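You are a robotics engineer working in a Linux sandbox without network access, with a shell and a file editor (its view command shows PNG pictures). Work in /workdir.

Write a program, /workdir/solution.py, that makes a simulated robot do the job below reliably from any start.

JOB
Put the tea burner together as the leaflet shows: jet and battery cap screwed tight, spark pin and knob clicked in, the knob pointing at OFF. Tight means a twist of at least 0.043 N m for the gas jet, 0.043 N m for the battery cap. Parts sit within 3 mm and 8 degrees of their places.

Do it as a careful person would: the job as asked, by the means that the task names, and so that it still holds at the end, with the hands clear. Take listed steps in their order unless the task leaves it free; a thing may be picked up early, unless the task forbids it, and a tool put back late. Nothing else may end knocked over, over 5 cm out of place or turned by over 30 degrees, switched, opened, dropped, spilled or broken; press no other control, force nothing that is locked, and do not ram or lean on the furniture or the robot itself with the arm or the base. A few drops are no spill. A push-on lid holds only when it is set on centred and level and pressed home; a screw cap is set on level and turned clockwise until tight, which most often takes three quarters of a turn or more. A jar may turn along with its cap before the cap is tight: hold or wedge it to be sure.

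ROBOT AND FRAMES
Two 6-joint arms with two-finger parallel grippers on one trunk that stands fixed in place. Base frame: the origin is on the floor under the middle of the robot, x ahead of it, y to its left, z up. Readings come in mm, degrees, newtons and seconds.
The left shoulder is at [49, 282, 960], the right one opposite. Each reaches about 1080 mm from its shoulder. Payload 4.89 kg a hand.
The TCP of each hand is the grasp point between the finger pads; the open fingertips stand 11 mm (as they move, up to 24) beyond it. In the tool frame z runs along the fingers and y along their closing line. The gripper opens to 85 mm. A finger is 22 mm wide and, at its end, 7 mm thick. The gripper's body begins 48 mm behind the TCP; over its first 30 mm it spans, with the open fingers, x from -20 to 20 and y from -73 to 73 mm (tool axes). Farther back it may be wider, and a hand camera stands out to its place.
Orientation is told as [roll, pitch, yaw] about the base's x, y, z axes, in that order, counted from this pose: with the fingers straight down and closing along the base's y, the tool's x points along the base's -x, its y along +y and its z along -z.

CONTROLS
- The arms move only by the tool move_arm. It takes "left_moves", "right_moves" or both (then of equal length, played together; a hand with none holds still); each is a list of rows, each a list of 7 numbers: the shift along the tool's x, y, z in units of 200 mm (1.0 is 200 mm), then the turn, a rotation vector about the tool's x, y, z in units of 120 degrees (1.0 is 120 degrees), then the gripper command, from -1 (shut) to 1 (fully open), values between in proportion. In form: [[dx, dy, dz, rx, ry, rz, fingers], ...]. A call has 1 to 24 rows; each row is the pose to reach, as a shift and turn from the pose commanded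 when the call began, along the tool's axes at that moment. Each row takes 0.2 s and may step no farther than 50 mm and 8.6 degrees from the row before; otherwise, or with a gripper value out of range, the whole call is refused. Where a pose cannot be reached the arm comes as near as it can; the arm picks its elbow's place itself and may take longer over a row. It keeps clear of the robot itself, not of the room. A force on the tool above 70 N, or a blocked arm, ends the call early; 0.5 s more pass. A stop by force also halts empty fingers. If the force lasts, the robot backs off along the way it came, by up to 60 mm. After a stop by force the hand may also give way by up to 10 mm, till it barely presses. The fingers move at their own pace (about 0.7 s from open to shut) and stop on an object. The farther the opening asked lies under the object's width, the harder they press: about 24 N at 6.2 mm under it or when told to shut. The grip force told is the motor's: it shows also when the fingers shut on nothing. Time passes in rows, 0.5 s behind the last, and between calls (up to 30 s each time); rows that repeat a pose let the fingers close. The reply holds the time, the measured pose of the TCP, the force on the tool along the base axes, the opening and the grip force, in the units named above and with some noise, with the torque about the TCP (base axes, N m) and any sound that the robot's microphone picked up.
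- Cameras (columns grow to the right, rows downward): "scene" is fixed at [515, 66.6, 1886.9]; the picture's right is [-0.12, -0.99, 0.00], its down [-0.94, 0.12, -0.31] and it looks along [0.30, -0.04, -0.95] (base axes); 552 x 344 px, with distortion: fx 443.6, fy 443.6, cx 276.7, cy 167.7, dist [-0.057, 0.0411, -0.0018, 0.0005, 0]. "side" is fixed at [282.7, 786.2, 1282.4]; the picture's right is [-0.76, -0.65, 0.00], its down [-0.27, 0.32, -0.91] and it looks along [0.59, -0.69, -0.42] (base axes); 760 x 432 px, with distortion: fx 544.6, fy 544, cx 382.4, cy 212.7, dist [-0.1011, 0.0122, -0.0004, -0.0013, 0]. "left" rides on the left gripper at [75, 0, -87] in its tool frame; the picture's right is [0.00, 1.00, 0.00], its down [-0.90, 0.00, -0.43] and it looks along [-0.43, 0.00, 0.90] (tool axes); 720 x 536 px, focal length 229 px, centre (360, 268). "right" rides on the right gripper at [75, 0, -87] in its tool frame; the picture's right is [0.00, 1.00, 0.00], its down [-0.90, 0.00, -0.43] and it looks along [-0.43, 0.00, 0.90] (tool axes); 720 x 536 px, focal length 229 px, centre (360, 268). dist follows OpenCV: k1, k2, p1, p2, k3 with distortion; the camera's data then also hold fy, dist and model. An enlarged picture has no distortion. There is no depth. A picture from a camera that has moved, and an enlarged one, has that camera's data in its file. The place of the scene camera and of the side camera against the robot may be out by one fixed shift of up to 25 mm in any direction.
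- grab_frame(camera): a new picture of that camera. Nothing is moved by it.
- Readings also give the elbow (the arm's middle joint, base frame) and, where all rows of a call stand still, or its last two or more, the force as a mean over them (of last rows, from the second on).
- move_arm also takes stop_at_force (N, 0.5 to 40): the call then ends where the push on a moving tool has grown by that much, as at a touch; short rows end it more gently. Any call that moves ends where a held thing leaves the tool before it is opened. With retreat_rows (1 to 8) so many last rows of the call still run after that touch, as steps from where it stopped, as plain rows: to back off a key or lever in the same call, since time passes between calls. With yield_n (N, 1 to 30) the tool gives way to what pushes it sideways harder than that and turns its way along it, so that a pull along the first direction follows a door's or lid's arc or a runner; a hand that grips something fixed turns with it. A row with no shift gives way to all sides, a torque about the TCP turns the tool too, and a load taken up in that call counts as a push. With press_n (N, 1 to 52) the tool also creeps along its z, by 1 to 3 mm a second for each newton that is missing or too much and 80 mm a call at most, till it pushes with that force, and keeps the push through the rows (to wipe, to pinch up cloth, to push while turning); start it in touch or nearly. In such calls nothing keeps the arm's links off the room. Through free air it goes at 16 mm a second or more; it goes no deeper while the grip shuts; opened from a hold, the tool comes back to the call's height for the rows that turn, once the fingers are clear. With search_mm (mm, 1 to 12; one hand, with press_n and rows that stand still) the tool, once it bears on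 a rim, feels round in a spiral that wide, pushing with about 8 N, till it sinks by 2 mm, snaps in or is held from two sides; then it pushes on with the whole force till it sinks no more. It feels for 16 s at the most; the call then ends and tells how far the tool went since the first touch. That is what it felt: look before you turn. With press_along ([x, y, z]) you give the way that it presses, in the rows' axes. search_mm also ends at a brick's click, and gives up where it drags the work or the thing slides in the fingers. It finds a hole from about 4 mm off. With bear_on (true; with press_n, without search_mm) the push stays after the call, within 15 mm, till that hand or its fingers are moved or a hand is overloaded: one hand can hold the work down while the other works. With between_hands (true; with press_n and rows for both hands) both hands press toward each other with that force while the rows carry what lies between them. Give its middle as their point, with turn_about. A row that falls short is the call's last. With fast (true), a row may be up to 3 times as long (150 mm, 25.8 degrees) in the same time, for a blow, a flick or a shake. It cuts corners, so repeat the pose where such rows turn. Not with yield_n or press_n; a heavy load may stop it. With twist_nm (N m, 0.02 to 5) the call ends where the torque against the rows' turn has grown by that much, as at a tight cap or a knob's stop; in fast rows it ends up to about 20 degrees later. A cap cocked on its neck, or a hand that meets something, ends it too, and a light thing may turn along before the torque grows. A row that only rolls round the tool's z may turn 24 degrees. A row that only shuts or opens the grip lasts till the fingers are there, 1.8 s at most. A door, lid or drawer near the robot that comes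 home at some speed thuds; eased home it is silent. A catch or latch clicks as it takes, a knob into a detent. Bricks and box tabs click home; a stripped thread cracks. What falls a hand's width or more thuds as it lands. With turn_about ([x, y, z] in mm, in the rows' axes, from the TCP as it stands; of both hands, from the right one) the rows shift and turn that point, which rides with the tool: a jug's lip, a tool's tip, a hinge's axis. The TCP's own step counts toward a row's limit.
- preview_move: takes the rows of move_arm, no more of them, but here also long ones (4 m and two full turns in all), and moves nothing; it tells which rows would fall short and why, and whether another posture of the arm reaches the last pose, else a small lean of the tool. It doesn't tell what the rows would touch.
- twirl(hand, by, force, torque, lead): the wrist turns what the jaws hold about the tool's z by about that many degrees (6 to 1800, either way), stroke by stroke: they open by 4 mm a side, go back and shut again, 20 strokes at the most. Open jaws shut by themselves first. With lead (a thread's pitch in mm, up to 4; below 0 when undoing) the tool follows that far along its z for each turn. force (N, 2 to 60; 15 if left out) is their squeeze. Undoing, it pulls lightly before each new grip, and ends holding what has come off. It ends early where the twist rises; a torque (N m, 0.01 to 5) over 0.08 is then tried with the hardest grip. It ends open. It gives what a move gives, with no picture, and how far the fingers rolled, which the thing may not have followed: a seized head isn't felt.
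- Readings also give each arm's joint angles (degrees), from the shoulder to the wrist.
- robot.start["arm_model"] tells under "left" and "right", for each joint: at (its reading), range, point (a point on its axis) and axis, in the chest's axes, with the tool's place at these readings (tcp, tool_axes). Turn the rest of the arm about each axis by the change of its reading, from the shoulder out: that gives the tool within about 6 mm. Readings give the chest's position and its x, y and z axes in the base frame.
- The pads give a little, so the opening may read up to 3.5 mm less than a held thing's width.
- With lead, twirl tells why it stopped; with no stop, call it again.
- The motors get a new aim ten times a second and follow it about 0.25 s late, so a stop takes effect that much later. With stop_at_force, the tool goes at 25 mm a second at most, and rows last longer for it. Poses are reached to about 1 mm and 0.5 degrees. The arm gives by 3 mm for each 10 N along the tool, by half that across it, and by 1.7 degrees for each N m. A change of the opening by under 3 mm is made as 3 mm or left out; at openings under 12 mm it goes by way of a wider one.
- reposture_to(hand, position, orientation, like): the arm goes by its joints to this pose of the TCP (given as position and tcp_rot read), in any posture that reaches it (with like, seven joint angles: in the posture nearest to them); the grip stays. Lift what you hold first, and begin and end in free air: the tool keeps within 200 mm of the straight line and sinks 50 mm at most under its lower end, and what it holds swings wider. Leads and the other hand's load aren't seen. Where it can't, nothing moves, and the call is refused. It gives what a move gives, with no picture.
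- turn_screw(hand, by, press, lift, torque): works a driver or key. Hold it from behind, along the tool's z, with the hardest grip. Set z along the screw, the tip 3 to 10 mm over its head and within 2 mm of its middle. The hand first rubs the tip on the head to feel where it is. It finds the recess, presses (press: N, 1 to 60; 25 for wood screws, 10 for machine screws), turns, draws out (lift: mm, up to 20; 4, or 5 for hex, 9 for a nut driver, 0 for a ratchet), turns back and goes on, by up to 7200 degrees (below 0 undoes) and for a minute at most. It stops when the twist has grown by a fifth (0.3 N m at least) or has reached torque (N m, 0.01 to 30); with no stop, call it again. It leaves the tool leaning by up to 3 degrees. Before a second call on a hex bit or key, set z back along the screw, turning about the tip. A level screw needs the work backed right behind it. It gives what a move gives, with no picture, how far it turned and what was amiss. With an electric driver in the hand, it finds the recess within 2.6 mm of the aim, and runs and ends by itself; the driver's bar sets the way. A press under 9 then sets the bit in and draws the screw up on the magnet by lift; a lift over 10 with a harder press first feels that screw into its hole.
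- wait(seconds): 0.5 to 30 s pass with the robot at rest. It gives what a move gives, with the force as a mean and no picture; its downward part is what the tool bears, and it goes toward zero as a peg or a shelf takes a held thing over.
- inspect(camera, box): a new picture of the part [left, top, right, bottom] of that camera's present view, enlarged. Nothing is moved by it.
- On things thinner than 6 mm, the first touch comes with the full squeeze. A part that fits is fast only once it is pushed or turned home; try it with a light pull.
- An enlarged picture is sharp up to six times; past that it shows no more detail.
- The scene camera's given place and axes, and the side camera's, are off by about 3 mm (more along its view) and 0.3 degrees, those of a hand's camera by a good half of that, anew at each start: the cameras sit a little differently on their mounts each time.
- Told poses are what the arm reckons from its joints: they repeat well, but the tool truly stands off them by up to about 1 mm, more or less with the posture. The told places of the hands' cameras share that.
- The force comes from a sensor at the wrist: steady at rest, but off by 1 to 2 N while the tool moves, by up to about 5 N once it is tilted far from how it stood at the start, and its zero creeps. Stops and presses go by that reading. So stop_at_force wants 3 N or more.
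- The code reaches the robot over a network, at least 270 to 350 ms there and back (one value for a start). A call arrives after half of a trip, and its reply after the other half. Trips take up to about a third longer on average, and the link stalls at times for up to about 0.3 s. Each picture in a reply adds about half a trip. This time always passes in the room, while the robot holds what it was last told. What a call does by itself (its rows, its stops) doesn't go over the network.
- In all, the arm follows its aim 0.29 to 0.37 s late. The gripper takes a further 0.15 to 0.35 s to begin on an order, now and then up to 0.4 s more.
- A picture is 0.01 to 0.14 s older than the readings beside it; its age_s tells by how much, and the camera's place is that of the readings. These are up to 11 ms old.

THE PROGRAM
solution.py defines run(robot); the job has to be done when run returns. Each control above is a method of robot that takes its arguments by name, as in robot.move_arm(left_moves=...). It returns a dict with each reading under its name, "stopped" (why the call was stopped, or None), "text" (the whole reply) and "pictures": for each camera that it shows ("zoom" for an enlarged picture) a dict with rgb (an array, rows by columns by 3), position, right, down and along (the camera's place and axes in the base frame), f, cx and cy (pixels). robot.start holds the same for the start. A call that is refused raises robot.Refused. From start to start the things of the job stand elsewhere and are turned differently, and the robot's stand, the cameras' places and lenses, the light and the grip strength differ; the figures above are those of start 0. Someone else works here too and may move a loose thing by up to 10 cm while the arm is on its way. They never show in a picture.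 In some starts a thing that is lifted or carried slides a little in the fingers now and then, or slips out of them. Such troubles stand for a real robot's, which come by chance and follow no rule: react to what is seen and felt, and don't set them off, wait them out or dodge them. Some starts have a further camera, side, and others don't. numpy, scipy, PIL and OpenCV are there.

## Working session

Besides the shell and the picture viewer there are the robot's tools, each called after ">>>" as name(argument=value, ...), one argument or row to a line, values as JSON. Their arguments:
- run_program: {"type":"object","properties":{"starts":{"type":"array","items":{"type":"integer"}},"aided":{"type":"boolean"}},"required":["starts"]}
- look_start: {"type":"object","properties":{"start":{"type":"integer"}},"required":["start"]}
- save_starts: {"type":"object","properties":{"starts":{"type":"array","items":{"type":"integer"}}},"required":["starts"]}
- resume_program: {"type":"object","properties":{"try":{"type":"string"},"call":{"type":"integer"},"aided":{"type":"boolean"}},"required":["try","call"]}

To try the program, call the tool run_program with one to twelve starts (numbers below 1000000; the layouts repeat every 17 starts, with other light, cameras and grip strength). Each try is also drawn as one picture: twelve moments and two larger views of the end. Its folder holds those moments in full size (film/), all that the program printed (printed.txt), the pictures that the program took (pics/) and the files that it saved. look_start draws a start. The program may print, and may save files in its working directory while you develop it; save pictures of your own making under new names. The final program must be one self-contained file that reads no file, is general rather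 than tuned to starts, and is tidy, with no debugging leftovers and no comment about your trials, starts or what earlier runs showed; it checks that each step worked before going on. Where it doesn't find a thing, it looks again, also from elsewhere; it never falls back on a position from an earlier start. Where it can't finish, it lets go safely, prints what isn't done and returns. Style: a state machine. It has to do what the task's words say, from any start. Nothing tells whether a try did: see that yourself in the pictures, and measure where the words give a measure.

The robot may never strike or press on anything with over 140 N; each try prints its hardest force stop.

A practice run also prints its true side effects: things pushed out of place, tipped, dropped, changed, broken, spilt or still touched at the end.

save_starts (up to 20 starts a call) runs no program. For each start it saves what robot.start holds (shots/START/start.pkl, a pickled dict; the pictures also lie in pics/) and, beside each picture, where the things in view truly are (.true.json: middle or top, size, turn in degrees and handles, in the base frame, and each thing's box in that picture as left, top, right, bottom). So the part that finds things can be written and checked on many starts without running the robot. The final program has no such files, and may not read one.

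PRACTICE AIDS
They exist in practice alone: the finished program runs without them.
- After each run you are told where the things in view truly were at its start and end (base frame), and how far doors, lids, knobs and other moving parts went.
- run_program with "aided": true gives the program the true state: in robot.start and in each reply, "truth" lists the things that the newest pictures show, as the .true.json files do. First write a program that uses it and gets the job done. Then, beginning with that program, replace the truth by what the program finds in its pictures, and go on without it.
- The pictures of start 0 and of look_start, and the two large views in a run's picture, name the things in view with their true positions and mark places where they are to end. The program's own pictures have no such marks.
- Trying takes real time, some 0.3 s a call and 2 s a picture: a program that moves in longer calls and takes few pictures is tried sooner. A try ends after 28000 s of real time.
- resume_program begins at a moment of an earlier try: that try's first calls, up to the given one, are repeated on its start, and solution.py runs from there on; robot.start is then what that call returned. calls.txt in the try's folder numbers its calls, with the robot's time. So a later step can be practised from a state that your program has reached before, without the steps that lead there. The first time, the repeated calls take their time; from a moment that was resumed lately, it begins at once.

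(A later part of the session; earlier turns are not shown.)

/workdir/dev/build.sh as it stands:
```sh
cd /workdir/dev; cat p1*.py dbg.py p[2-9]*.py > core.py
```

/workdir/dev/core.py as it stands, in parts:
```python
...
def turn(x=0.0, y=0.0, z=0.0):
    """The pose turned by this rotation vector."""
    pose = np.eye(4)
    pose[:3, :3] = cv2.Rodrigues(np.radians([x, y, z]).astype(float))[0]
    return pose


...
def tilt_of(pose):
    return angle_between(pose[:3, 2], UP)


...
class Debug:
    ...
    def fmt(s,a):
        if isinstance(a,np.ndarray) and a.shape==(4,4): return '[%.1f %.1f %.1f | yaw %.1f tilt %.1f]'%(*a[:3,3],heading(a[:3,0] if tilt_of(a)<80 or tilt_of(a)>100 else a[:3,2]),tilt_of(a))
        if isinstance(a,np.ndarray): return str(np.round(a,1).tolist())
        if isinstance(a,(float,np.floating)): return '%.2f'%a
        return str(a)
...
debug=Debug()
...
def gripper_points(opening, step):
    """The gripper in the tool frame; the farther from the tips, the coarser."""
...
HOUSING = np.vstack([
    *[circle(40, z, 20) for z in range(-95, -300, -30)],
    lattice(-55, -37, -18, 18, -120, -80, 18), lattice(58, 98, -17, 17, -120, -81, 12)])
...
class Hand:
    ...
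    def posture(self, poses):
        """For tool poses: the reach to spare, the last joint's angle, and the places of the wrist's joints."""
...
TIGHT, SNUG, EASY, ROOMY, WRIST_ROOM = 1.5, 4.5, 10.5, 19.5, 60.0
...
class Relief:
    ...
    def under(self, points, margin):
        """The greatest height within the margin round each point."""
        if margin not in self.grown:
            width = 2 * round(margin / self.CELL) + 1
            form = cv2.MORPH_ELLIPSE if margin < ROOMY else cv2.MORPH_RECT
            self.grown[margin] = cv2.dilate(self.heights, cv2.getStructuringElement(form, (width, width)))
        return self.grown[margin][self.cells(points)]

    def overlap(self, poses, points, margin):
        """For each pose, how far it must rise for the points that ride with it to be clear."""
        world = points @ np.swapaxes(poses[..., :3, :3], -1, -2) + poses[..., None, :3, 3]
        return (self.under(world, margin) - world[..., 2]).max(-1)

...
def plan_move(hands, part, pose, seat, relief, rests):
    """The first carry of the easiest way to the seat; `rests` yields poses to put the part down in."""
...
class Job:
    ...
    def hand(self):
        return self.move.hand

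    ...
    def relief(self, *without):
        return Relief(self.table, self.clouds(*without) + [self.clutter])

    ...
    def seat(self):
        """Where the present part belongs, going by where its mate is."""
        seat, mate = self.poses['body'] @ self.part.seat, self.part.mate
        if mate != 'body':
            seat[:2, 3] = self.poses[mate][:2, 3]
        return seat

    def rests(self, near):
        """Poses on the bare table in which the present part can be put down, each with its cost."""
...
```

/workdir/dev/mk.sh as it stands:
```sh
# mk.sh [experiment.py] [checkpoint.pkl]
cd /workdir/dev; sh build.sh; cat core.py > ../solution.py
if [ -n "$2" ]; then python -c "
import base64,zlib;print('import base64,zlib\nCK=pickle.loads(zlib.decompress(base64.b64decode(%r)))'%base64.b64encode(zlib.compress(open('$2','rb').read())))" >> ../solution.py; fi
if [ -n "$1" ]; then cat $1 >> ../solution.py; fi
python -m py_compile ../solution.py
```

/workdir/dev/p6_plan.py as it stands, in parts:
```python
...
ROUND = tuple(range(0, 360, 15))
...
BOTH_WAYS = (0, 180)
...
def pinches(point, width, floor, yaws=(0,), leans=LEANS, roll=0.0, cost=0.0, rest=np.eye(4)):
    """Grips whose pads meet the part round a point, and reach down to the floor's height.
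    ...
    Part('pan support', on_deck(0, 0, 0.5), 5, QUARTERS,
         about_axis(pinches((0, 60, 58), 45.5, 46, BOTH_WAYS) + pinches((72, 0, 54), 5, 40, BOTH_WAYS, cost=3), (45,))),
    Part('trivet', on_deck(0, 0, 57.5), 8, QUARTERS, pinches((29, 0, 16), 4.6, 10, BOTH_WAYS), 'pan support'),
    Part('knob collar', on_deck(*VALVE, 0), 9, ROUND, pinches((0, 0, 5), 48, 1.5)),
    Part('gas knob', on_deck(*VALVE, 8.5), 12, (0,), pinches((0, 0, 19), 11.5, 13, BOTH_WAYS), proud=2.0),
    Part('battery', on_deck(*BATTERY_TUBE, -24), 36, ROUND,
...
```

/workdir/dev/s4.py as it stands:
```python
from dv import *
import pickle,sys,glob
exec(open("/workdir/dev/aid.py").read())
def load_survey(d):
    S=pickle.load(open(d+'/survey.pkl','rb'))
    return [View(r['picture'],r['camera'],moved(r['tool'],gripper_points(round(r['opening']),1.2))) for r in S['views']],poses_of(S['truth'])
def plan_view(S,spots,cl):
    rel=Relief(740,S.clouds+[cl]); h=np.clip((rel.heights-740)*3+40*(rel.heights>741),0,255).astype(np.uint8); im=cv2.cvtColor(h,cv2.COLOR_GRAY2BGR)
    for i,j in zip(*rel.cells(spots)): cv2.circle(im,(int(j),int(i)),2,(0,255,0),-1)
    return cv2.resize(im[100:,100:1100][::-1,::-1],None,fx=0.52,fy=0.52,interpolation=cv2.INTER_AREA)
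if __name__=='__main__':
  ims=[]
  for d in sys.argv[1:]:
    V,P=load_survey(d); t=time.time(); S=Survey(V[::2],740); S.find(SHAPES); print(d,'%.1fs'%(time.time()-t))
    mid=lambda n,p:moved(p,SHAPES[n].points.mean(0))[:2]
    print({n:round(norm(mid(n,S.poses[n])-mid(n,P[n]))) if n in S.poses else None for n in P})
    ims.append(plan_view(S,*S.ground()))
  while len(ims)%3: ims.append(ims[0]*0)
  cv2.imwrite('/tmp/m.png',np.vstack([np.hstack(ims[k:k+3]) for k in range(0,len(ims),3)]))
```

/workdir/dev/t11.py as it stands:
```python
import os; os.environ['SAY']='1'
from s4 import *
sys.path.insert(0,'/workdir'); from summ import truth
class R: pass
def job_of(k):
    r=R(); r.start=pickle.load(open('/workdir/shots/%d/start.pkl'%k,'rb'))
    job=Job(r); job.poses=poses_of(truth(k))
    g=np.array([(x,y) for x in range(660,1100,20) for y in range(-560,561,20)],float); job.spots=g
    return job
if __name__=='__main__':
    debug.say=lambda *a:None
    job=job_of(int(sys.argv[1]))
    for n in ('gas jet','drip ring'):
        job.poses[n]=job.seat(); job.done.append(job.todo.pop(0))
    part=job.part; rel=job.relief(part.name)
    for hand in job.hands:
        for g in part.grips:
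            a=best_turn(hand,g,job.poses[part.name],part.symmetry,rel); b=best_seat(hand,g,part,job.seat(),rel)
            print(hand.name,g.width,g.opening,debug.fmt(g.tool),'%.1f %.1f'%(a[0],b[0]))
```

```bash
cd /workdir/dev && cat > t12.py <<'EOF'
from t11 import *
debug.say=lambda *a:None
for k in map(int,sys.argv[1:]):
    job=job_of(k); print('layout',k)
    while job.todo:
        n=job.todo[0]
        for _ in range(3):
            t=time.time(); m=plan_move(job.hands,job.part,job.poses[n],job.seat(),job.relief(n),job.rests(job.poses[n]))
            dd=lambda p:'tilt %2d spare %3d roll %4d'%(180-tilt_of(p),*m.hand.posture(p)[:2])
            if not m or not m.final or n in('spark pin','pan support') or max(180-tilt_of(p@m.grip.tool) for p in (m.source,m.target))>20:
              print('  %-12s'%n,(m.hand.name,m.final,m.grip.width,m.grip.opening,dd(m.source@m.grip.tool),dd(m.target@m.grip.tool)) if m else None,'%.1fs'%(time.time()-t))
            job.poses[n]=m.target if m else job.seat()
            if not m or m.final: break
        job.done.append(job.todo.pop(0))
EOF
(python t12.py 0 1 2 3 4 5 6 7 8 > /tmp/a.txt 2>&1 &  sleep 2; python t12.py 9 10 11 12 13 14 15 16 > /tmp/b.txt 2>&1; wait); cat /tmp/a.txt /tmp/b.txt
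```

```text
layout 0
  spark pin    None 0.3s
  pan support  ('left', True, 5, 21, 'tilt 12 spare  30 roll   56', 'tilt 12 spare 101 roll   33') 0.3s
layout 1
  spark pin    None 0.4s
  pan support  ('left', True, 5, 21, 'tilt 12 spare 117 roll  -47', 'tilt 12 spare  44 roll   22') 0.3s
  gas knob     ('left', False, 11.5, 27.5, 'tilt 33 spare  23 roll   55', 'tilt 33 spare  49 roll  103') 0.3s
layout 2
  spark pin    ('right', True, 10, 26, 'tilt 54 spare  75 roll  -88', 'tilt 36 spare  89 roll   21') 0.9s
  pan support  ('left', True, 5, 21, 'tilt  0 spare 128 roll  -40', 'tilt  0 spare  96 roll   31') 0.3s
layout 3
  spark pin    None 0.2s
  flame ring   ('right', True, 58, 74, 'tilt 25 spare 313 roll   -3', 'tilt 25 spare  35 roll    6') 0.3s
  burner cap   ('right', True, 54, 70, 'tilt 25 spare 224 roll   -6', 'tilt 25 spare  32 roll    6') 0.2s
  pan support  ('left', True, 5, 21, 'tilt  0 spare  42 roll   43', 'tilt  0 spare  50 roll   32') 0.3s
layout 4
  drip ring    ('right', False, 4.8, 20.8, 'tilt  9 spare  94 roll   46', 'tilt  9 spare  30 roll  -51') 1.8s
  spark pin    None 0.3s
  pan support  ('left', True, 5, 21, 'tilt  6 spare 113 roll   -7', 'tilt  6 spare  33 roll   26') 0.2s
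  gas knob     None 0.1s
layout 5
  spark pin    None 0.4s
  pan support  ('left', True, 5, 21, 'tilt 33 spare  27 roll  -16', 'tilt 33 spare 119 roll   23') 0.3s
  trivet       ('left', True, 4.6, 20.6, 'tilt 25 spare 254 roll    9', 'tilt 25 spare  26 roll  -25') 0.2s
  gas knob     ('left', False, 11.5, 27.5, 'tilt 12 spare  32 roll    0', 'tilt 12 spare 152 roll   89') 0.6s
layout 6
  spark pin    None 0.3s
  pan support  ('left', True, 5, 21, 'tilt  6 spare 146 roll   44', 'tilt  6 spare  35 roll   27') 0.2s
layout 7
  spark pin    None 0.3s
  pan support  ('left', True, 5, 21, 'tilt  6 spare  42 roll   51', 'tilt  6 spare  59 roll   30') 0.2s
  gas knob     ('left', False, 11.5, 27.5, 'tilt 18 spare  22 roll -105', 'tilt 18 spare  52 roll    2') 0.6s
layout 8
  spark pin    None 0.5s
  pan support  ('left', True, 5, 21, 'tilt 18 spare  13 roll   54', 'tilt 18 spare 119 roll   21') 0.3s
  gas knob     ('left', True, 11.5, 27.5, 'tilt 33 spare  15 roll  138', 'tilt 33 spare 138 roll  145') 0.1s
layout 9
  spark pin    None 1.0s
  pan support  ('left', True, 5, 21, 'tilt  0 spare 130 roll    4', 'tilt  0 spare  44 roll   33') 0.3s
layout 10
  spark pin    None 0.4s
  pan support  ('left', True, 5, 21, 'tilt  6 spare 175 roll   18', 'tilt  6 spare  37 roll   23') 0.4s
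  gas knob     None 0.1s
layout 11
  spark pin    None 0.5s
  pan support  ('left', True, 5, 21, 'tilt  6 spare 187 roll   44', 'tilt  6 spare  51 roll   19') 0.4s
  gas knob     None 0.2s
layout 12
  spark pin    ('left', True, 10, 26, 'tilt 54 spare 179 roll  -61', 'tilt 36 spare  80 roll   -3') 0.9s
  pan support  ('left', True, 5, 21, 'tilt  6 spare 102 roll   14', 'tilt  6 spare  51 roll   28') 0.2s
  gas knob     None 0.1s
layout 13
  gas jet      ('left', True, 14.2, 30.2, 'tilt 25 spare 279 roll    2', 'tilt 25 spare  19 roll  -66') 0.3s
  spark pin    ('right', True, 10, 26, 'tilt 12 spare  41 roll   -1', 'tilt 12 spare  27 roll  -10') 0.6s
  pan support  ('left', True, 5, 21, 'tilt  0 spare 163 roll  -28', 'tilt  0 spare  47 roll   30') 0.3s
layout 14
  spark pin    None 0.3s
  pan support  ('left', True, 5, 21, 'tilt 12 spare 148 roll   38', 'tilt 12 spare  24 roll   17') 0.2s
  gas knob     ('left', False, 11.5, 27.5, 'tilt 33 spare  19 roll   31', 'tilt 33 spare  27 roll  -61') 0.2s
  gas knob     ('right', True, 11.5, 27.5, 'tilt 25 spare  10 roll  156', 'tilt 25 spare  83 roll    2') 0.2s
layout 15
  spark pin    ('left', True, 10, 18, 'tilt 45 spare 220 roll -136', 'tilt 45 spare  37 roll   52') 0.9s
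  pan support  ('left', True, 5, 21, 'tilt  6 spare 122 roll   -3', 'tilt  6 spare  30 roll   22') 0.2s
  gas knob     None 0.1s
layout 16
  spark pin    ('left', True, 10, 26, 'tilt 54 spare 262 roll -107', 'tilt 36 spare  57 roll  -23') 1.0s
  pan support  ('left', True, 5, 21, 'tilt 12 spare  30 roll   39', 'tilt 12 spare  78 roll   22') 0.2s
```

```bash
cd /workdir/dev && cat > t13.py <<'EOF'
from t11 import *
debug.say=lambda *a:None
def why(hand,poses,grip,relief):
    spare, roll, wrist = hand.posture(poses)
    tilt = np.degrees(np.arccos(np.clip(-poses[:, 2, 2], -1, 1)))
    fingers = np.vstack([gripper_points(round(grip.opening), 4), gripper_points(round(grip.width), 4)])
    lifted = poses.copy()
    lifted[:, 2, 3] += np.maximum(relief.overlap(poses, np.vstack([fingers, HOUSING]), ROOMY) + 14, 45)
    out=[]
    for k in range(len(poses)):
        r=''
        if tilt[k]>=58: continue
        if spare[k]<=8: r+='R'
        if abs(roll[k])>=163: r+='J'
        if (relief.under(wrist[k], WRIST_ROOM) + WRIST_ROOM > wrist[k][..., 2]).any(): r+='W'
        if relief.overlap(poses[k], fingers, TIGHT) > -0.3: r+='F%.1f'%relief.overlap(poses[k], fingers, TIGHT)
        if relief.overlap(poses[k], HOUSING, EASY) > -5: r+='H'
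        if hand.posture(lifted[k])[0]<3: r+='L'
        out.append('%d:%s'%(tilt[k],r or 'ok'))
    return ' '.join(out)
job=job_of(int(sys.argv[1])); name=sys.argv[2]
while job.todo[0]!=name:
    job.poses[job.todo[0]]=job.seat(); job.done.append(job.todo.pop(0))
part=job.part; rel=job.relief(name); print(debug.fmt(job.poses[name]),debug.fmt(job.seat()))
for hand in job.hands:
    for g in part.grips[1::2]:
        f=lambda p:why(hand,np.array([p@turn(z=a) for a in part.symmetry])@g.tool,g,rel)
        a=f(job.poses[name])
        if a: print(hand.name,g.width,debug.fmt(g.tool),'PICK',a,'PLACE',f(job.seat())[:int(sys.argv[3])])
EOF
python t13.py 6 'spark pin' 150 | cut -c1-330; python t13.py 4 'gas knob' 50
```

```text
[814.8 94.9 745.0 | yaw -156.0 tilt 90.0] [911.5 -109.0 811.3 | yaw -5.0 tilt 0.0]
left 10 [8.2 0.0 43.7 | yaw 180.0 tilt 147.0] PICK 57:F48.0H PLACE 32:RL 32:RL 32:RL 32:RL 32:RL 32:RL 32:RL 33:RL 32:ok 32:ok 32:J 32:J 32:ok 33:ok 32:RL 32:RL 32:RL 32:RL 32:RL 32:RL 32:RL 32:RL 32:RL 32:RL
left 10 [-8.2 0.0 43.7 | yaw -180.0 tilt 147.0] PICK 57:F48.0H PLACE 32:ok 32:ok 32:RL 32:RL 32:RL 32:RL 32:RL 33:RL 32:RL 32:RL 32:RJL 32:RJL 32:RJL 33:RL 32:RL 32:RL 32:RL 32:RL 32:RL 32:RL 32:ok 32:ok 32:ok 32:ok
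left 10 [-20.7 0.0 22.5 | yaw 0.0 tilt 90.0] PICK 0:F21.0 14:F24.9 29:F28.4 45:F31.1 45:RF65.9HL 30:F40.5L 14:F19.6 PLACE 
left 10 [-20.7 0.0 22.5 | yaw 0.0 tilt 90.0] PICK 0:F21.0 14:F24.9 29:F28.4 45:F31.1 45:RF65.9HL 30:F40.5HL 14:F19.6 PLACE 
left 10 [-22.9 0.0 25.2 | yaw 180.0 tilt 108.0] PICK 18:F21.0 23:F24.9 34:F28.4 47:F30.2 47:F70.4H 34:F46.0H 23:F22.9 PLACE 
left 10 [-22.9 0.0 19.8 | yaw -180.0 tilt 72.0] PICK 18:F18.6 23:F22.7 34:F26.4 47:F30.2 47:RF68.2HL 34:RF43.3L 23:F16.9 PLACE 
left 10 [-22.9 0.0 19.8 | yaw -0.0 tilt 72.0] PICK 18:F18.6 23:F22.7 34:F26.4 47:JF30.2 47:RF68.2HL 34:RF43.3L 23:F16.9 PLACE 
left 10 [-22.9 -0.0 25.2 | yaw -0.0 tilt 108.0] PICK 18:F21.0 23:F24.9 34:F28.4 47:F30.2 47:F70.4H 34:F46.0H 23:F22.9H PLACE 
left 10 [-22.4 0.0 29.4 | yaw 180.0 tilt 126.0] PICK 36:F20.9 38:F24.9 45:F25.8 55:F31.5 55:F79.5H 45:F57.1H 38:F35.3H PLACE 54:F1.0H 54:F2.6H 54:RF4.8H 54:RF5.2HL 54:RF5.2HL 54:RL 54:RL 54:RF1.7L 54:RF1.7L 54:RJF1.7L 54:RJF-0.1L 54:RJF-0.1L 54:RJL 54:RL 54:RF-0.1L 54:RF1.7L
left 10 [-22.4 0.0 15.6 | yaw -180.0 tilt 54.0] PICK 36:RF20.9L 38:F22.8 45:F26.5 55:F30.2 55:RF67.0HL 45:RF41.8L 38:RF16.6L PLACE 
left 10 [-22.4 0.0 15.6 | yaw -0.0 tilt 54.0] PICK 36:RF20.9L 38:F22.8 45:JF26.5H 55:JF30.2H 55:RF67.0HL 45:RF41.8L 38:RF16.6L PLACE 
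left 10 [-22.4 -0.0 29.4 | yaw -0.0 tilt 126.0] PICK 36:F20.9H 38:F24.9H 45:F25.8H 55:F31.5H 55:F79.5H 45:F57.1H 38:F35.3H PLACE 54:JF1.0 54:F2.6 54:RF4.8 54:RF5.2L 54:RF5.2L 54:RL 54:RL 54:RF1.7L 54:RF1.7L 54:RF1.7L 54:RF-0.1L 54:RF-0.1L 54:RL 54:RL 54:RF-0.1L 54:RF1.7L 54:RF1.
left 10 [-21.2 0.0 32.2 | yaw 180.0 tilt 135.0] PICK 45:F24.0H 46:F22.4 52:F26.1 52:F64.5H 46:F43.5H PLACE 45:ok 45:ok 45:RF4.2L 45:RF3.0L 45:RF7.3L 45:RL 45:RL 45:RF0.3L 45:RF0.3L 45:RJF0.3L 45:RJF-0.2L 45:RJL 45:RJL 45:RL 45:RF0.3L 45:RF0.3L 45:RF0.3L 45:
left 10 [-21.2 0.0 12.8 | yaw -180.0 tilt 45.0] PICK 45:RF20.9L 46:RF22.4L 52:F26.2 52:RF40.0L 46:RF16.7L PLACE 
left 10 [-21.2 0.0 12.8 | yaw -0.0 tilt 45.0] PICK 45:RF20.9HL 46:RJF22.4HL 52:JF26.2H 52:RF40.0HL 46:RF16.7L PLACE 
left 10 [-21.2 -0.0 32.2 | yaw -0.0 tilt 135.0] PICK 45:F24.0H 46:F22.4H 52:F26.1H 52:F64.5H 46:F43.5H PLACE 45:ok 45:ok 45:RF4.2L 45:RF3.0L 45:RF7.3L 45:RL 45:RL 45:RF0.3L 45:RF0.3L 45:RF0.3L 45:RF-0.2L 45:RL 45:RL 45:RL 45:RF0.3L 45:RF0.3L 45:RF0.3L 45:RF0.
left 10 [-19.4 0.0 34.7 | yaw 180.0 tilt 144.0] PICK 54:F33.6H 55:F22.9H 55:F52.7H PLACE 36:ok 36:ok 36:RF1.4L 36:RF1.4L 36:RF5.6L 36:RL 36:RL 36:RL 36:RL 36:RL 36:RJL 36:RJL 36:RJL 36:RL 36:RL 36:RL 36:RL 36:RL 36:RL 36:ok 36:F5.6 36:F2.3
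left 10 [-19.4 0.0 10.3 | yaw -180.0 tilt 36.0] PICK 54:RF20.9HL 55:RF25.0HL 55:RF17.8L PLACE 
left 10 [-19.4 0.0 10.3 | yaw -0.0 tilt 36.0] PICK 54:RF20.9HL 55:RJF25.0HL 55:RF17.8HL PLACE 
left 10 [-19.4 -0.0 34.7 | yaw -0.0 tilt 144.0] PICK 54:F33.6H 55:F22.9H 55:F52.7H PLACE 36:ok 36:ok 36:RF1.4L 36:RF1.4L 36:RF5.6L 36:RL 36:RL 36:RL 36:RL 36:RL 36:RL 36:RL 36:RL 36:RL 36:RL 36:RL 36:RL 36:RL 36:RL 36:ok 36:F5.6 36:F2.3 36
left 39 [-19.0 -5.5 19.5 | yaw 0.0 tilt 90.0] PICK 0:F21.0 14:F25.1 29:F28.7 45:F31.5H 45:RF33.1HL 30:F23.2H 14:F21.3 PLACE 
left 39 [-19.0 -5.5 19.5 | yaw 0.0 tilt 90.0] PICK 0:F21.0 14:F25.1 29:F28.7 45:F31.5 45:RF33.1HL 30:F23.2H 14:F21.3 PLACE 
left 39 [-19.0 5.5 19.5 | yaw 0.0 tilt 90.0] PICK 0:F21.0 14:F22.3 29:F23.2 45:F23.7H 45:RF50.4HL 30:RF26.4HL 14:F21.3 PLACE 
left 39 [-19.0 5.5 19.5 | yaw 0.0 tilt 90.0] PICK 0:F21.0 14:F22.3 29:F23.2 45:F23.7 45:RF50.4HL 30:RF26.4HL 14:F21.3H PLACE 
right 10 [8.2 0.0 43.7 | yaw 180.0 tilt 147.0] PICK 57:F48.0H PLACE 32:RL 32:RL 32:RL 32:RL 32:RL 32:RL 32:RL 33:RL 32:ok 32:ok 32:ok 32:ok 32:J 33:J 32:J 32:ok 32:ok 32:ok 32:ok 32:ok 32:RL 32:RL 32:RL 32:RL
right 10 [-8.2 0.0 43.7 | yaw -180.0 tilt 147.0] PICK 57:JF48.0H PLACE 32:ok 32:ok 32:ok 32:ok 32:ok 32:ok 32:ok 33:ok 32:RL 32:RL 32:RL 32:RL 32:RJL 33:RJL 32:RJL 32:RL 32:RL 32:RL 32:RL 32:RL 32:ok 32:ok 32:ok 32:ok
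right 10 [-20.7 0.0 22.5 | yaw 0.0 tilt 90.0] PICK 0:JF21.0 14:JF24.9 29:RJF28.4L 45:RF31.1L 45:JF65.9H 30:JF40.5 14:JF19.6 PLACE 
right 10 [-20.7 0.0 22.5 | yaw 0.0 tilt 90.0] PICK 0:F21.0 14:F24.9 29:RF28.4L 45:RF31.1L 45:F65.9H 30:F40.5H 14:F19.6 PLACE 
right 10 [-22.9 0.0 25.2 | yaw 180.0 tilt 108.0] PICK 18:JF21.0 23:JF24.9 34:JF28.4 47:JF30.2 47:JF70.4H 34:JF46.0H 23:JF22.9 PLACE 
right 10 [-22.9 0.0 19.8 | yaw -180.0 tilt 72.0] PICK 18:RF18.6L 23:RF22.7L 34:RF26.4L 47:RF30.2L 47:RF68.2HL 34:RF43.3L 23:RF16.9L PLACE 
right 10 [-22.9 0.0 19.8 | yaw -0.0 tilt 72.0] PICK 18:RJF18.6L 23:RJF22.7L 34:RF26.4L 47:RF30.2L 47:RF68.2HL 34:RJF43.3L 23:RJF16.9L PLACE 
right 10 [-22.9 -0.0 25.2 | yaw -0.0 tilt 108.0] PICK 18:F21.0 23:F24.9 34:F28.4 47:F30.2 47:F70.4H 34:F46.0H 23:F22.9H PLACE 
right 10 [-22.4 0.0 29.4 | yaw 180.0 tilt 126.0] PICK 36:JF20.9 38:JF24.9 45:JF25.8 55:JWF31.5 55:WF79.5H 45:JF57.1H 38:JF35.3H PLACE 54:F1.0H 54:F2.6H 54:F4.8H 54:F5.2H 54:F5.2H 54:ok 54:ok 54:F1.7 54:RF1.7L 54:RF1.7L 54:RF-0.1L 54:RJF-0.1L 54:RJL 54:RJL 54:RJF-0.1L 54:RJF1.7L 54:RF
right 10 [-22.4 0.0 15.6 | yaw -180.0 tilt 54.0] PICK 36:RF20.9L 38:RF22.8L 45:RF26.5L 55:RF30.2L 55:RF67.0HL 45:RF41.8L 38:RF16.6L PLACE 
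right 10 [-22.4 0.0 15.6 | yaw -0.0 tilt 54.0] PICK 36:RJF20.9L 38:RJF22.8L 45:RF26.5HL 55:RF30.2HL 55:RF67.0HL 45:RF41.8L 38:RJF16.6L PLACE 
right 10 [-22.4 -0.0 29.4 | yaw -0.0 tilt 126.0] PICK 36:F20.9H 38:F24.9H 45:F25.8H 55:WF31.5H 55:WF79.5H 45:F57.1H 38:F35.3H PLACE 54:JF1.0 54:JF2.6 54:JF4.8 54:F5.2 54:F5.2 54:ok 54:ok 54:F1.7 54:RF1.7L 54:RF1.7L 54:RF-0.1L 54:RF-0.1L 54:RL 54:RL 54:RF-0.1L 54:RF1.7L 54:RF1.7L 54
right 10 [-21.2 0.0 32.2 | yaw 180.0 tilt 135.0] PICK 45:JF24.0H 46:JF22.4 52:JF26.1 52:WF64.5H 46:JF43.5H PLACE 45:ok 45:ok 45:F4.2 45:F3.0 45:F7.3 45:ok 45:ok 45:F0.3 45:RF0.3L 45:RF0.3L 45:RF-0.2L 45:RL 45:RJL 45:RJL 45:RJF0.3L 45:RF0.3L 45:RF0.3L 45:RF0.3L 45
right 10 [-21.2 0.0 12.8 | yaw -180.0 tilt 45.0] PICK 45:RF20.9L 46:RF22.4L 52:RF26.2L 52:RF40.0L 46:RF16.7L PLACE 
right 10 [-21.2 0.0 12.8 | yaw -0.0 tilt 45.0] PICK 45:RJF20.9HL 46:RJF22.4HL 52:RF26.2HL 52:RF40.0HL 46:RJF16.7L PLACE 
right 10 [-21.2 -0.0 32.2 | yaw -0.0 tilt 135.0] PICK 45:F24.0H 46:F22.4H 52:F26.1H 52:WF64.5H 46:F43.5H PLACE 45:J 45:J 45:JF4.2 45:F3.0 45:F7.3 45:ok 45:ok 45:F0.3 45:RF0.3L 45:RF0.3L 45:RF-0.2L 45:RL 45:RL 45:RL 45:RF0.3L 45:RF0.3L 45:RF0.3L 45:RF0.3L 45:RF-
right 10 [-19.4 0.0 34.7 | yaw 180.0 tilt 144.0] PICK 54:JF33.6H 55:JF22.9H 55:JF52.7H PLACE 36:ok 36:ok 36:F1.4 36:F1.4 36:F5.6 36:ok 36:ok 36:ok 36:RL 36:RL 36:RL 36:RL 36:RJL 36:RJL 36:RJL 36:RL 36:RL 36:RL 36:RL 36:RL 36:F5.6 36:F2.3 36:F1
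right 10 [-19.4 0.0 10.3 | yaw -180.0 tilt 36.0] PICK 54:RF20.9HL 55:RF25.0HL 55:RF17.8L PLACE 
right 10 [-19.4 0.0 10.3 | yaw -0.0 tilt 36.0] PICK 54:RJF20.9HL 55:RJF25.0HL 55:RJF17.8HL PLACE 
right 10 [-19.4 -0.0 34.7 | yaw -0.0 tilt 144.0] PICK 54:F33.6H 55:F22.9H 55:F52.7H PLACE 36:J 36:J 36:JF1.4 36:F1.4 36:F5.6 36:ok 36:ok 36:ok 36:RL 36:RL 36:RL 36:RL 36:RL 36:RL 36:RL 36:RL 36:RL 36:RL 36:RL 36:RL 36:F5.6 36:F2.3 36:F1.4 3
right 39 [-19.0 -5.5 19.5 | yaw 0.0 tilt 90.0] PICK 0:F21.0 14:F25.1 29:RF28.7L 45:RF31.5HL 45:F33.1H 30:F23.2H 14:F21.3 PLACE 
right 39 [-19.0 -5.5 19.5 | yaw 0.0 tilt 90.0] PICK 0:F21.0 14:F25.1 29:RF28.7L 45:RF31.5L 45:F33.1H 30:F23.2H 14:F21.3 PLACE 
right 39 [-19.0 5.5 19.5 | yaw 0.0 tilt 90.0] PICK 0:F21.0 14:F22.3 29:RF23.2L 45:RF23.7HL 45:F50.4H 30:F26.4H 14:F21.3 PLACE 
right 39 [-19.0 5.5 19.5 | yaw 0.0 tilt 90.0] PICK 0:F21.0 14:F22.3 29:RF23.2L 45:RF23.7L 45:F50.4H 30:F26.4H 14:F21.3H PLACE 
[1063.0 151.0 740.0 | yaw 42.0 tilt 0.0] [762.7 -130.1 818.5 | yaw -2.0 tilt 0.0]
left 11.5 [0.0 0.0 37.7 | yaw 180.0 tilt 180.0] PICK 0:RL PLACE 0:ok
left 11.5 [0.0 0.0 37.7 | yaw -0.0 tilt 180.0] PICK 0:RL PLACE 0:ok
left 11.5 [2.1 0.0 38.7 | yaw 180.0 tilt 174.0] PICK 6:RL PLACE 6:RL
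left 11.5 [-2.1 0.0 38.7 | yaw -0.0 tilt 174.0] PICK 6:RL PLACE 6:ok
left 11.5 [-2.1 0.0 38.7 | yaw -180.0 tilt 174.0] PICK 6:RL PLACE 6:ok
left 11.5 [2.1 -0.0 38.7 | yaw -0.0 tilt 174.0] PICK 6:RL PLACE 6:RL
left 11.5 [4.3 0.0 39.4 | yaw 180.0 tilt 168.0] PICK 11:RL PLACE 11:RL
left 11.5 [-4.3 0.0 39.4 | yaw -0.0 tilt 168.0] PICK 11:RL PLACE 11:ok
left 11.5 [-4.3 0.0 39.4 | yaw -180.0 tilt 168.0] PICK 11:RL PLACE 11:ok
left 11.5 [4.3 -0.0 39.4 | yaw -0.0 tilt 168.0] PICK 11:RL PLACE 11:RL
left 11.5 [5.4 0.0 39.9 | yaw 180.0 tilt 162.0] PICK 18:RL PLACE 18:RL
left 11.5 [-5.4 0.0 39.9 | yaw -0.0 tilt 162.0] PICK 18:RL PLACE 18:ok
left 11.5 [-5.4 0.0 39.9 | yaw -180.0 tilt 162.0] PICK 18:RL PLACE 18:ok
left 11.5 [5.4 -0.0 39.9 | yaw -0.0 tilt 162.0] PICK 18:RL PLACE 18:RL
left 11.5 [5.5 0.0 40.0 | yaw 180.0 tilt 155.0] PICK 25:RL PLACE 25:RL
left 11.5 [-5.5 0.0 40.0 | yaw -0.0 tilt 155.0] PICK 25:RL PLACE 25:ok
left 11.5 [-5.5 0.0 40.0 | yaw -180.0 tilt 155.0] PICK 25:RL PLACE 25:ok
left 11.5 [5.5 -0.0 40.0 | yaw -0.0 tilt 155.0] PICK 25:RL PLACE 25:RHL
left 11.5 [6.9 0.0 39.7 | yaw 180.0 tilt 147.0] PICK 32:RL PLACE 32:RL
left 11.5 [-6.9 0.0 39.7 | yaw -0.0 tilt 147.0] PICK 32:RL PLACE 32:ok
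left 11.5 [-6.9 0.0 39.7 | yaw -180.0 tilt 147.0] PICK 32:RHL PLACE 32:ok
left 11.5 [6.9 -0.0 39.7 | yaw -0.0 tilt 147.0] PICK 32:RL PLACE 32:RHL
right 11.5 [0.0 0.0 37.7 | yaw 180.0 tilt 180.0] PICK 0:RL PLACE 0:ok
right 11.5 [0.0 0.0 37.7 | yaw -0.0 tilt 180.0] PICK 0:RL PLACE 0:J
right 11.5 [2.1 0.0 38.7 | yaw 180.0 tilt 174.0] PICK 6:RL PLACE 6:ok
right 11.5 [-2.1 0.0 38.7 | yaw -0.0 tilt 174.0] PICK 6:RL PLACE 6:J
right 11.5 [-2.1 0.0 38.7 | yaw -180.0 tilt 174.0] PICK 6:RL PLACE 6:ok
right 11.5 [2.1 -0.0 38.7 | yaw -0.0 tilt 174.0] PICK 6:RL PLACE 6:J
right 11.5 [4.3 0.0 39.4 | yaw 180.0 tilt 168.0] PICK 11:RL PLACE 11:ok
right 11.5 [-4.3 0.0 39.4 | yaw -0.0 tilt 168.0] PICK 11:RL PLACE 11:J
right 11.5 [-4.3 0.0 39.4 | yaw -180.0 tilt 168.0] PICK 11:RL PLACE 11:ok
right 11.5 [4.3 -0.0 39.4 | yaw -0.0 tilt 168.0] PICK 11:RL PLACE 11:J
right 11.5 [5.4 0.0 39.9 | yaw 180.0 tilt 162.0] PICK 18:RL PLACE 18:ok
right 11.5 [-5.4 0.0 39.9 | yaw -0.0 tilt 162.0] PICK 18:RL PLACE 18:J
right 11.5 [-5.4 0.0 39.9 | yaw -180.0 tilt 162.0] PICK 18:RL PLACE 18:ok
right 11.5 [5.4 -0.0 39.9 | yaw -0.0 tilt 162.0] PICK 18:RJL PLACE 18:J
right 11.5 [5.5 0.0 40.0 | yaw 180.0 tilt 155.0] PICK 25:RL PLACE 25:ok
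right 11.5 [-5.5 0.0 40.0 | yaw -0.0 tilt 155.0] PICK 25:RL PLACE 25:J
right 11.5 [-5.5 0.0 40.0 | yaw -180.0 tilt 155.0] PICK 25:RL PLACE 25:ok
right 11.5 [5.5 -0.0 40.0 | yaw -0.0 tilt 155.0] PICK 25:RJL PLACE 25:JH
right 11.5 [6.9 0.0 39.7 | yaw 180.0 tilt 147.0] PICK 32:RL PLACE 32:L
right 11.5 [-6.9 0.0 39.7 | yaw -0.0 tilt 147.0] PICK 32:RWL PLACE 32:J
right 11.5 [-6.9 0.0 39.7 | yaw -180.0 tilt 147.0] PICK 32:RWHL PLACE 32:ok
right 11.5 [6.9 -0.0 39.7 | yaw -0.0 tilt 147.0] PICK 32:RJL PLACE 32:JHL
```

```bash
cd /workdir/dev && python - <<'EOF'
s=open('p6_plan.py').read()
s=s.replace("pinches((0, 60, 58), 45.5, 46, BOTH_WAYS)","pinches((0, 60.2, 59), 45.5, 54, BOTH_WAYS)")
s=s.replace("""(0,), pinches((0, 0, 19), 11.5, 13, BOTH_WAYS), proud=2.0),""","""(0,),
         pinches((0, 0, 19), 11.5, 13, BOTH_WAYS) + pinches((0, 0, 5), 38, 1.5, ROUND, cost=2), proud=2.0),""")
open('p6_plan.py','w').write(s)
EOF
echo "debug.lenient=True" > x5.py; sh mk.sh x5.py; python t12.py 2 4 12 13 16
```

```text
layout 2
  spark pin    ('right', True, 10, 26, 'tilt 54 spare  75 roll  -88', 'tilt 36 spare  89 roll   21') 0.7s
  pan support  ('left', True, 45.5, 61.5, 'tilt  0 spare  34 roll  -40', 'tilt  0 spare  46 roll   25') 0.2s
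layout 4
  drip ring    ('right', False, 4.8, 20.8, 'tilt  9 spare  94 roll   46', 'tilt  9 spare  30 roll  -51') 1.4s
  spark pin    None 0.3s
  pan support  ('left', True, 45.5, 61.5, 'tilt 18 spare  72 roll  -11', 'tilt 18 spare  30 roll   21') 0.2s
  gas knob     ('left', True, 38, 54, 'tilt 33 spare   8 roll   10', 'tilt 33 spare 146 roll   33') 0.5s
layout 12
  spark pin    ('left', True, 10, 26, 'tilt 54 spare 179 roll  -61', 'tilt 36 spare  80 roll   -3') 0.7s
  pan support  ('left', True, 45.5, 61.5, 'tilt 12 spare  49 roll   17', 'tilt 12 spare  30 roll  -64') 0.2s
layout 13
  gas jet      ('left', True, 14.2, 30.2, 'tilt 25 spare 279 roll    2', 'tilt 25 spare  19 roll  -66') 0.2s
  spark pin    ('right', True, 10, 26, 'tilt 12 spare  41 roll   -1', 'tilt 12 spare  27 roll  -10') 0.4s
  pan support  ('left', True, 45.5, 61.5, 'tilt  0 spare 138 roll  -22', 'tilt  0 spare  34 roll  -60') 0.2s
layout 16
  spark pin    ('left', True, 10, 26, 'tilt 54 spare 262 roll -107', 'tilt 36 spare  57 roll  -23') 0.7s
  pan support  ('left', True, 45.5, 61.5, 'tilt 18 spare  16 roll   33', 'tilt 18 spare  43 roll   17') 0.2s
```

>>> run_program(
  starts=[13,2,12,16],
  aided=true,
)

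```text
start 13: the program ran to its end; ended at 494 s after 214 calls; force stops 0; side effects: none; picture: runs/013_start13/film.png
truly, at the start (base frame, mm): tea burner body middle [858.0, -20.0, 785.0], turned -93.0 degrees; drip ring middle [1041.0, -381.0, 748.0], turned 166.0 degrees; burner cup middle [783.0, -239.0, 756.0], turned -155.0 degrees; flame ring middle [786.0, -347.0, 748.0], turned 13.0 degrees; burner cap middle [893.0, -203.0, 746.0], turned 95.0 degrees; pan support middle [874.0, 352.0, 772.0], turned 166.0 degrees; tea pan trivet middle [688.0, 341.0, 750.0], turned 81.0 degrees; knob collar middle [863.0, -466.0, 744.0], turned -69.0 degrees; battery middle [654.0, 105.0, 765.0], turned -110.0 degrees; gas jet middle [676.0, -2.0, 746.0], turned 124.0 degrees; spark pin middle [765.0, 195.0, 774.0], turned -86.0 degrees; gas knob middle [982.0, 202.0, 753.0], turned -80.0 degrees; battery cap middle [850.0, 170.0, 752.0], turned -29.0 degrees; parts block middle [740.0, 193.0, 751.0], turned -86.0 degrees
truly, at the end (base frame, mm): tea burner body middle [858.0, -20.0, 785.0], turned -93.0 degrees; drip ring middle [880.0, -22.0, 818.0], turned -92.0 degrees; burner cup middle [880.0, -21.0, 830.0], turned -127.0 degrees; flame ring middle [881.0, -21.0, 848.0], turned 40.0 degrees; burner cap middle [881.0, -21.0, 856.0], turned 60.0 degrees; pan support middle [880.0, -22.0, 842.0], turned 177.0 degrees; tea pan trivet middle [880.0, -23.0, 877.0], turned 87.0 degrees; knob collar middle [744.0, -75.0, 814.0], turned -31.0 degrees; battery middle [750.0, 50.0, 807.0], turned -114.0 degrees; gas jet middle [880.0, -22.0, 829.0], turned -107.0 degrees; spark pin middle [909.0, -44.0, 819.0], turned -22.0 degrees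; gas knob middle [745.0, -75.0, 832.0], turned -92.0 degrees; battery cap middle [751.0, 50.0, 826.0], turned 100.0 degrees; parts block middle [740.0, 193.0, 751.0], turned -86.0 degrees
The tea burner is put together.

start 2: the program ran to its end; ended at 240 s after 98 calls; force stops 0; side effects: none; picture: runs/013_start2/film.png
truly, at the start (base frame, mm): tea burner body middle [838.0, 50.0, 785.0], turned -90.0 degrees; drip ring middle [1001.0, -291.0, 748.0], turned 156.0 degrees; burner cup middle [902.0, -140.0, 756.0], turned -32.0 degrees; flame ring middle [796.0, -133.0, 748.0], turned -128.0 degrees; burner cap middle [737.0, -301.0, 746.0], turned 66.0 degrees; pan support middle [902.0, 448.0, 772.0], turned -177.0 degrees; tea pan trivet middle [697.0, 433.0, 750.0], turned -171.0 degrees; knob collar middle [1000.0, -119.0, 744.0], turned 45.0 degrees; battery middle [667.0, 80.0, 765.0], turned -176.0 degrees; gas jet middle [667.0, -122.0, 746.0], turned -8.0 degrees; spark pin middle [667.0, 160.0, 745.0], turned 138.0 degrees; gas knob middle [952.0, 211.0, 753.0], turned -92.0 degrees; battery cap middle [885.0, 260.0, 752.0], turned 108.0 degrees; parts block middle [725.0, 230.0, 751.0], turned -90.0 degrees
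truly, at the end (base frame, mm): tea burner body middle [929.0, 14.0, 785.0], turned -103.0 degrees; drip ring middle [951.0, 9.0, 818.0], turned -101.0 degrees; burner cup middle [902.0, -140.0, 756.0], turned -32.0 degrees; flame ring middle [796.0, -133.0, 748.0], turned -128.0 degrees; burner cap middle [737.0, -301.0, 746.0], turned 66.0 degrees; pan support middle [902.0, 448.0, 772.0], turned -177.0 degrees; tea pan trivet middle [697.0, 433.0, 750.0], turned -171.0 degrees; knob collar middle [1008.0, -134.0, 744.0], turned 28.0 degrees; battery middle [667.0, 80.0, 765.0], turned -176.0 degrees; gas jet middle [951.0, 9.0, 829.0], turned 152.0 degrees; spark pin middle [700.0, -200.0, 745.0], turned -89.0 degrees; gas knob middle [952.0, 211.0, 753.0], turned -92.0 degrees; battery cap middle [885.0, 260.0, 752.0], turned 108.0 degrees; parts block middle [725.0, 230.0, 751.0], turned -90.0 degrees
Stopped at the spark pin: the body was not found. Not done: spark pin, burner cup, flame ring, burner cap, pan support, trivet, knob collar, gas knob, battery, battery cap.

start 12: the program ran to its end; ended at 513 s after 211 calls; force stops 0; side effects: none; picture: runs/013_start12/film.png
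truly, at the start (base frame, mm): tea burner body middle [857.0, -69.0, 785.0], turned -94.0 degrees; drip ring middle [870.0, -437.0, 748.0], turned -43.0 degrees; burner cup middle [947.0, -272.0, 756.0], turned -141.0 degrees; flame ring middle [791.0, -262.0, 748.0], turned -178.0 degrees; burner cap middle [697.0, -300.0, 746.0], turned -59.0 degrees; pan support middle [976.0, 346.0, 772.0], turned 126.0 degrees; tea pan trivet middle [780.0, 354.0, 750.0], turned 108.0 degrees; knob collar middle [698.0, -430.0, 744.0], turned 77.0 degrees; battery middle [676.0, -27.0, 765.0], turned -93.0 degrees; gas jet middle [660.0, -228.0, 746.0], turned -51.0 degrees; spark pin middle [768.0, 189.0, 745.0], turned 81.0 degrees; gas knob middle [968.0, 153.0, 753.0], turned -2.0 degrees; battery cap middle [905.0, 117.0, 752.0], turned 34.0 degrees; parts block middle [725.0, 130.0, 751.0], turned -90.0 degrees
truly, at the end (base frame, mm): tea burner body middle [857.0, -69.0, 785.0], turned -94.0 degrees; drip ring middle [879.0, -71.0, 818.0], turned -94.0 degrees; burner cup middle [880.0, -70.0, 830.0], turned -129.0 degrees; flame ring middle [880.0, -70.0, 848.0], turned -167.0 degrees; burner cap middle [880.0, -70.0, 856.0], turned -48.0 degrees; pan support middle [880.0, -70.0, 842.0], turned 176.0 degrees; tea pan trivet middle [880.0, -70.0, 877.0], turned 86.0 degrees; knob collar middle [743.0, -121.0, 814.0], turned 121.0 degrees; battery middle [751.0, 4.0, 807.0], turned -80.0 degrees; gas jet middle [880.0, -71.0, 829.0], turned 146.0 degrees; spark pin middle [914.0, -52.0, 819.0], turned -174.0 degrees; gas knob middle [743.0, -121.0, 832.0], turned -91.0 degrees; battery cap middle [751.0, 3.0, 826.0], turned 179.0 degrees; parts block middle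 [725.0, 130.0, 751.0], turned -90.0 degrees
The tea burner is put together.

start 16: the program ran to its end; ended at 510 s after 217 calls; force stops 0; side effects: none; picture: runs/013_start16/film.png
truly, at the start (base frame, mm): tea burner body middle [875.0, -45.0, 785.0], turned -86.0 degrees; drip ring middle [947.0, -401.0, 748.0], turned -68.0 degrees; burner cup middle [1026.0, -248.0, 756.0], turned 170.0 degrees; flame ring middle [907.0, -233.0, 748.0], turned 30.0 degrees; burner cap middle [813.0, -261.0, 746.0], turned 165.0 degrees; pan support middle [1058.0, 340.0, 772.0], turned 13.0 degrees; tea pan trivet middle [820.0, 403.0, 750.0], turned 129.0 degrees; knob collar middle [823.0, -538.0, 744.0], turned -55.0 degrees; battery middle [685.0, 244.0, 765.0], turned -179.0 degrees; gas jet middle [739.0, -197.0, 746.0], turned 174.0 degrees; spark pin middle [788.0, 184.0, 745.0], turned 109.0 degrees; gas knob middle [966.0, 190.0, 753.0], turned -50.0 degrees; battery cap middle [926.0, 122.0, 752.0], turned 127.0 degrees; parts block middle [775.0, 130.0, 751.0], turned -90.0 degrees
truly, at the end (base frame, mm): tea burner body middle [874.0, -45.0, 785.0], turned -86.0 degrees; drip ring middle [897.0, -44.0, 818.0], turned -86.0 degrees; burner cup middle [897.0, -44.0, 830.0], turned 174.0 degrees; flame ring middle [896.0, -44.0, 848.0], turned 3.0 degrees; burner cap middle [897.0, -44.0, 856.0], turned -176.0 degrees; pan support middle [897.0, -44.0, 842.0], turned 3.0 degrees; tea pan trivet middle [897.0, -44.0, 877.0], turned 93.0 degrees; knob collar middle [767.0, -112.0, 814.0], turned -21.0 degrees; battery middle [760.0, 13.0, 807.0], turned 154.0 degrees; gas jet middle [897.0, -44.0, 829.0], turned -176.0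 degrees; spark pin middle [944.0, -40.0, 824.0], turned -106.0 degrees; gas knob middle [768.0, -112.0, 832.0], turned -86.0 degrees; battery cap middle [760.0, 13.0, 826.0], turned -34.0 degrees
The tea burner is put together.
```

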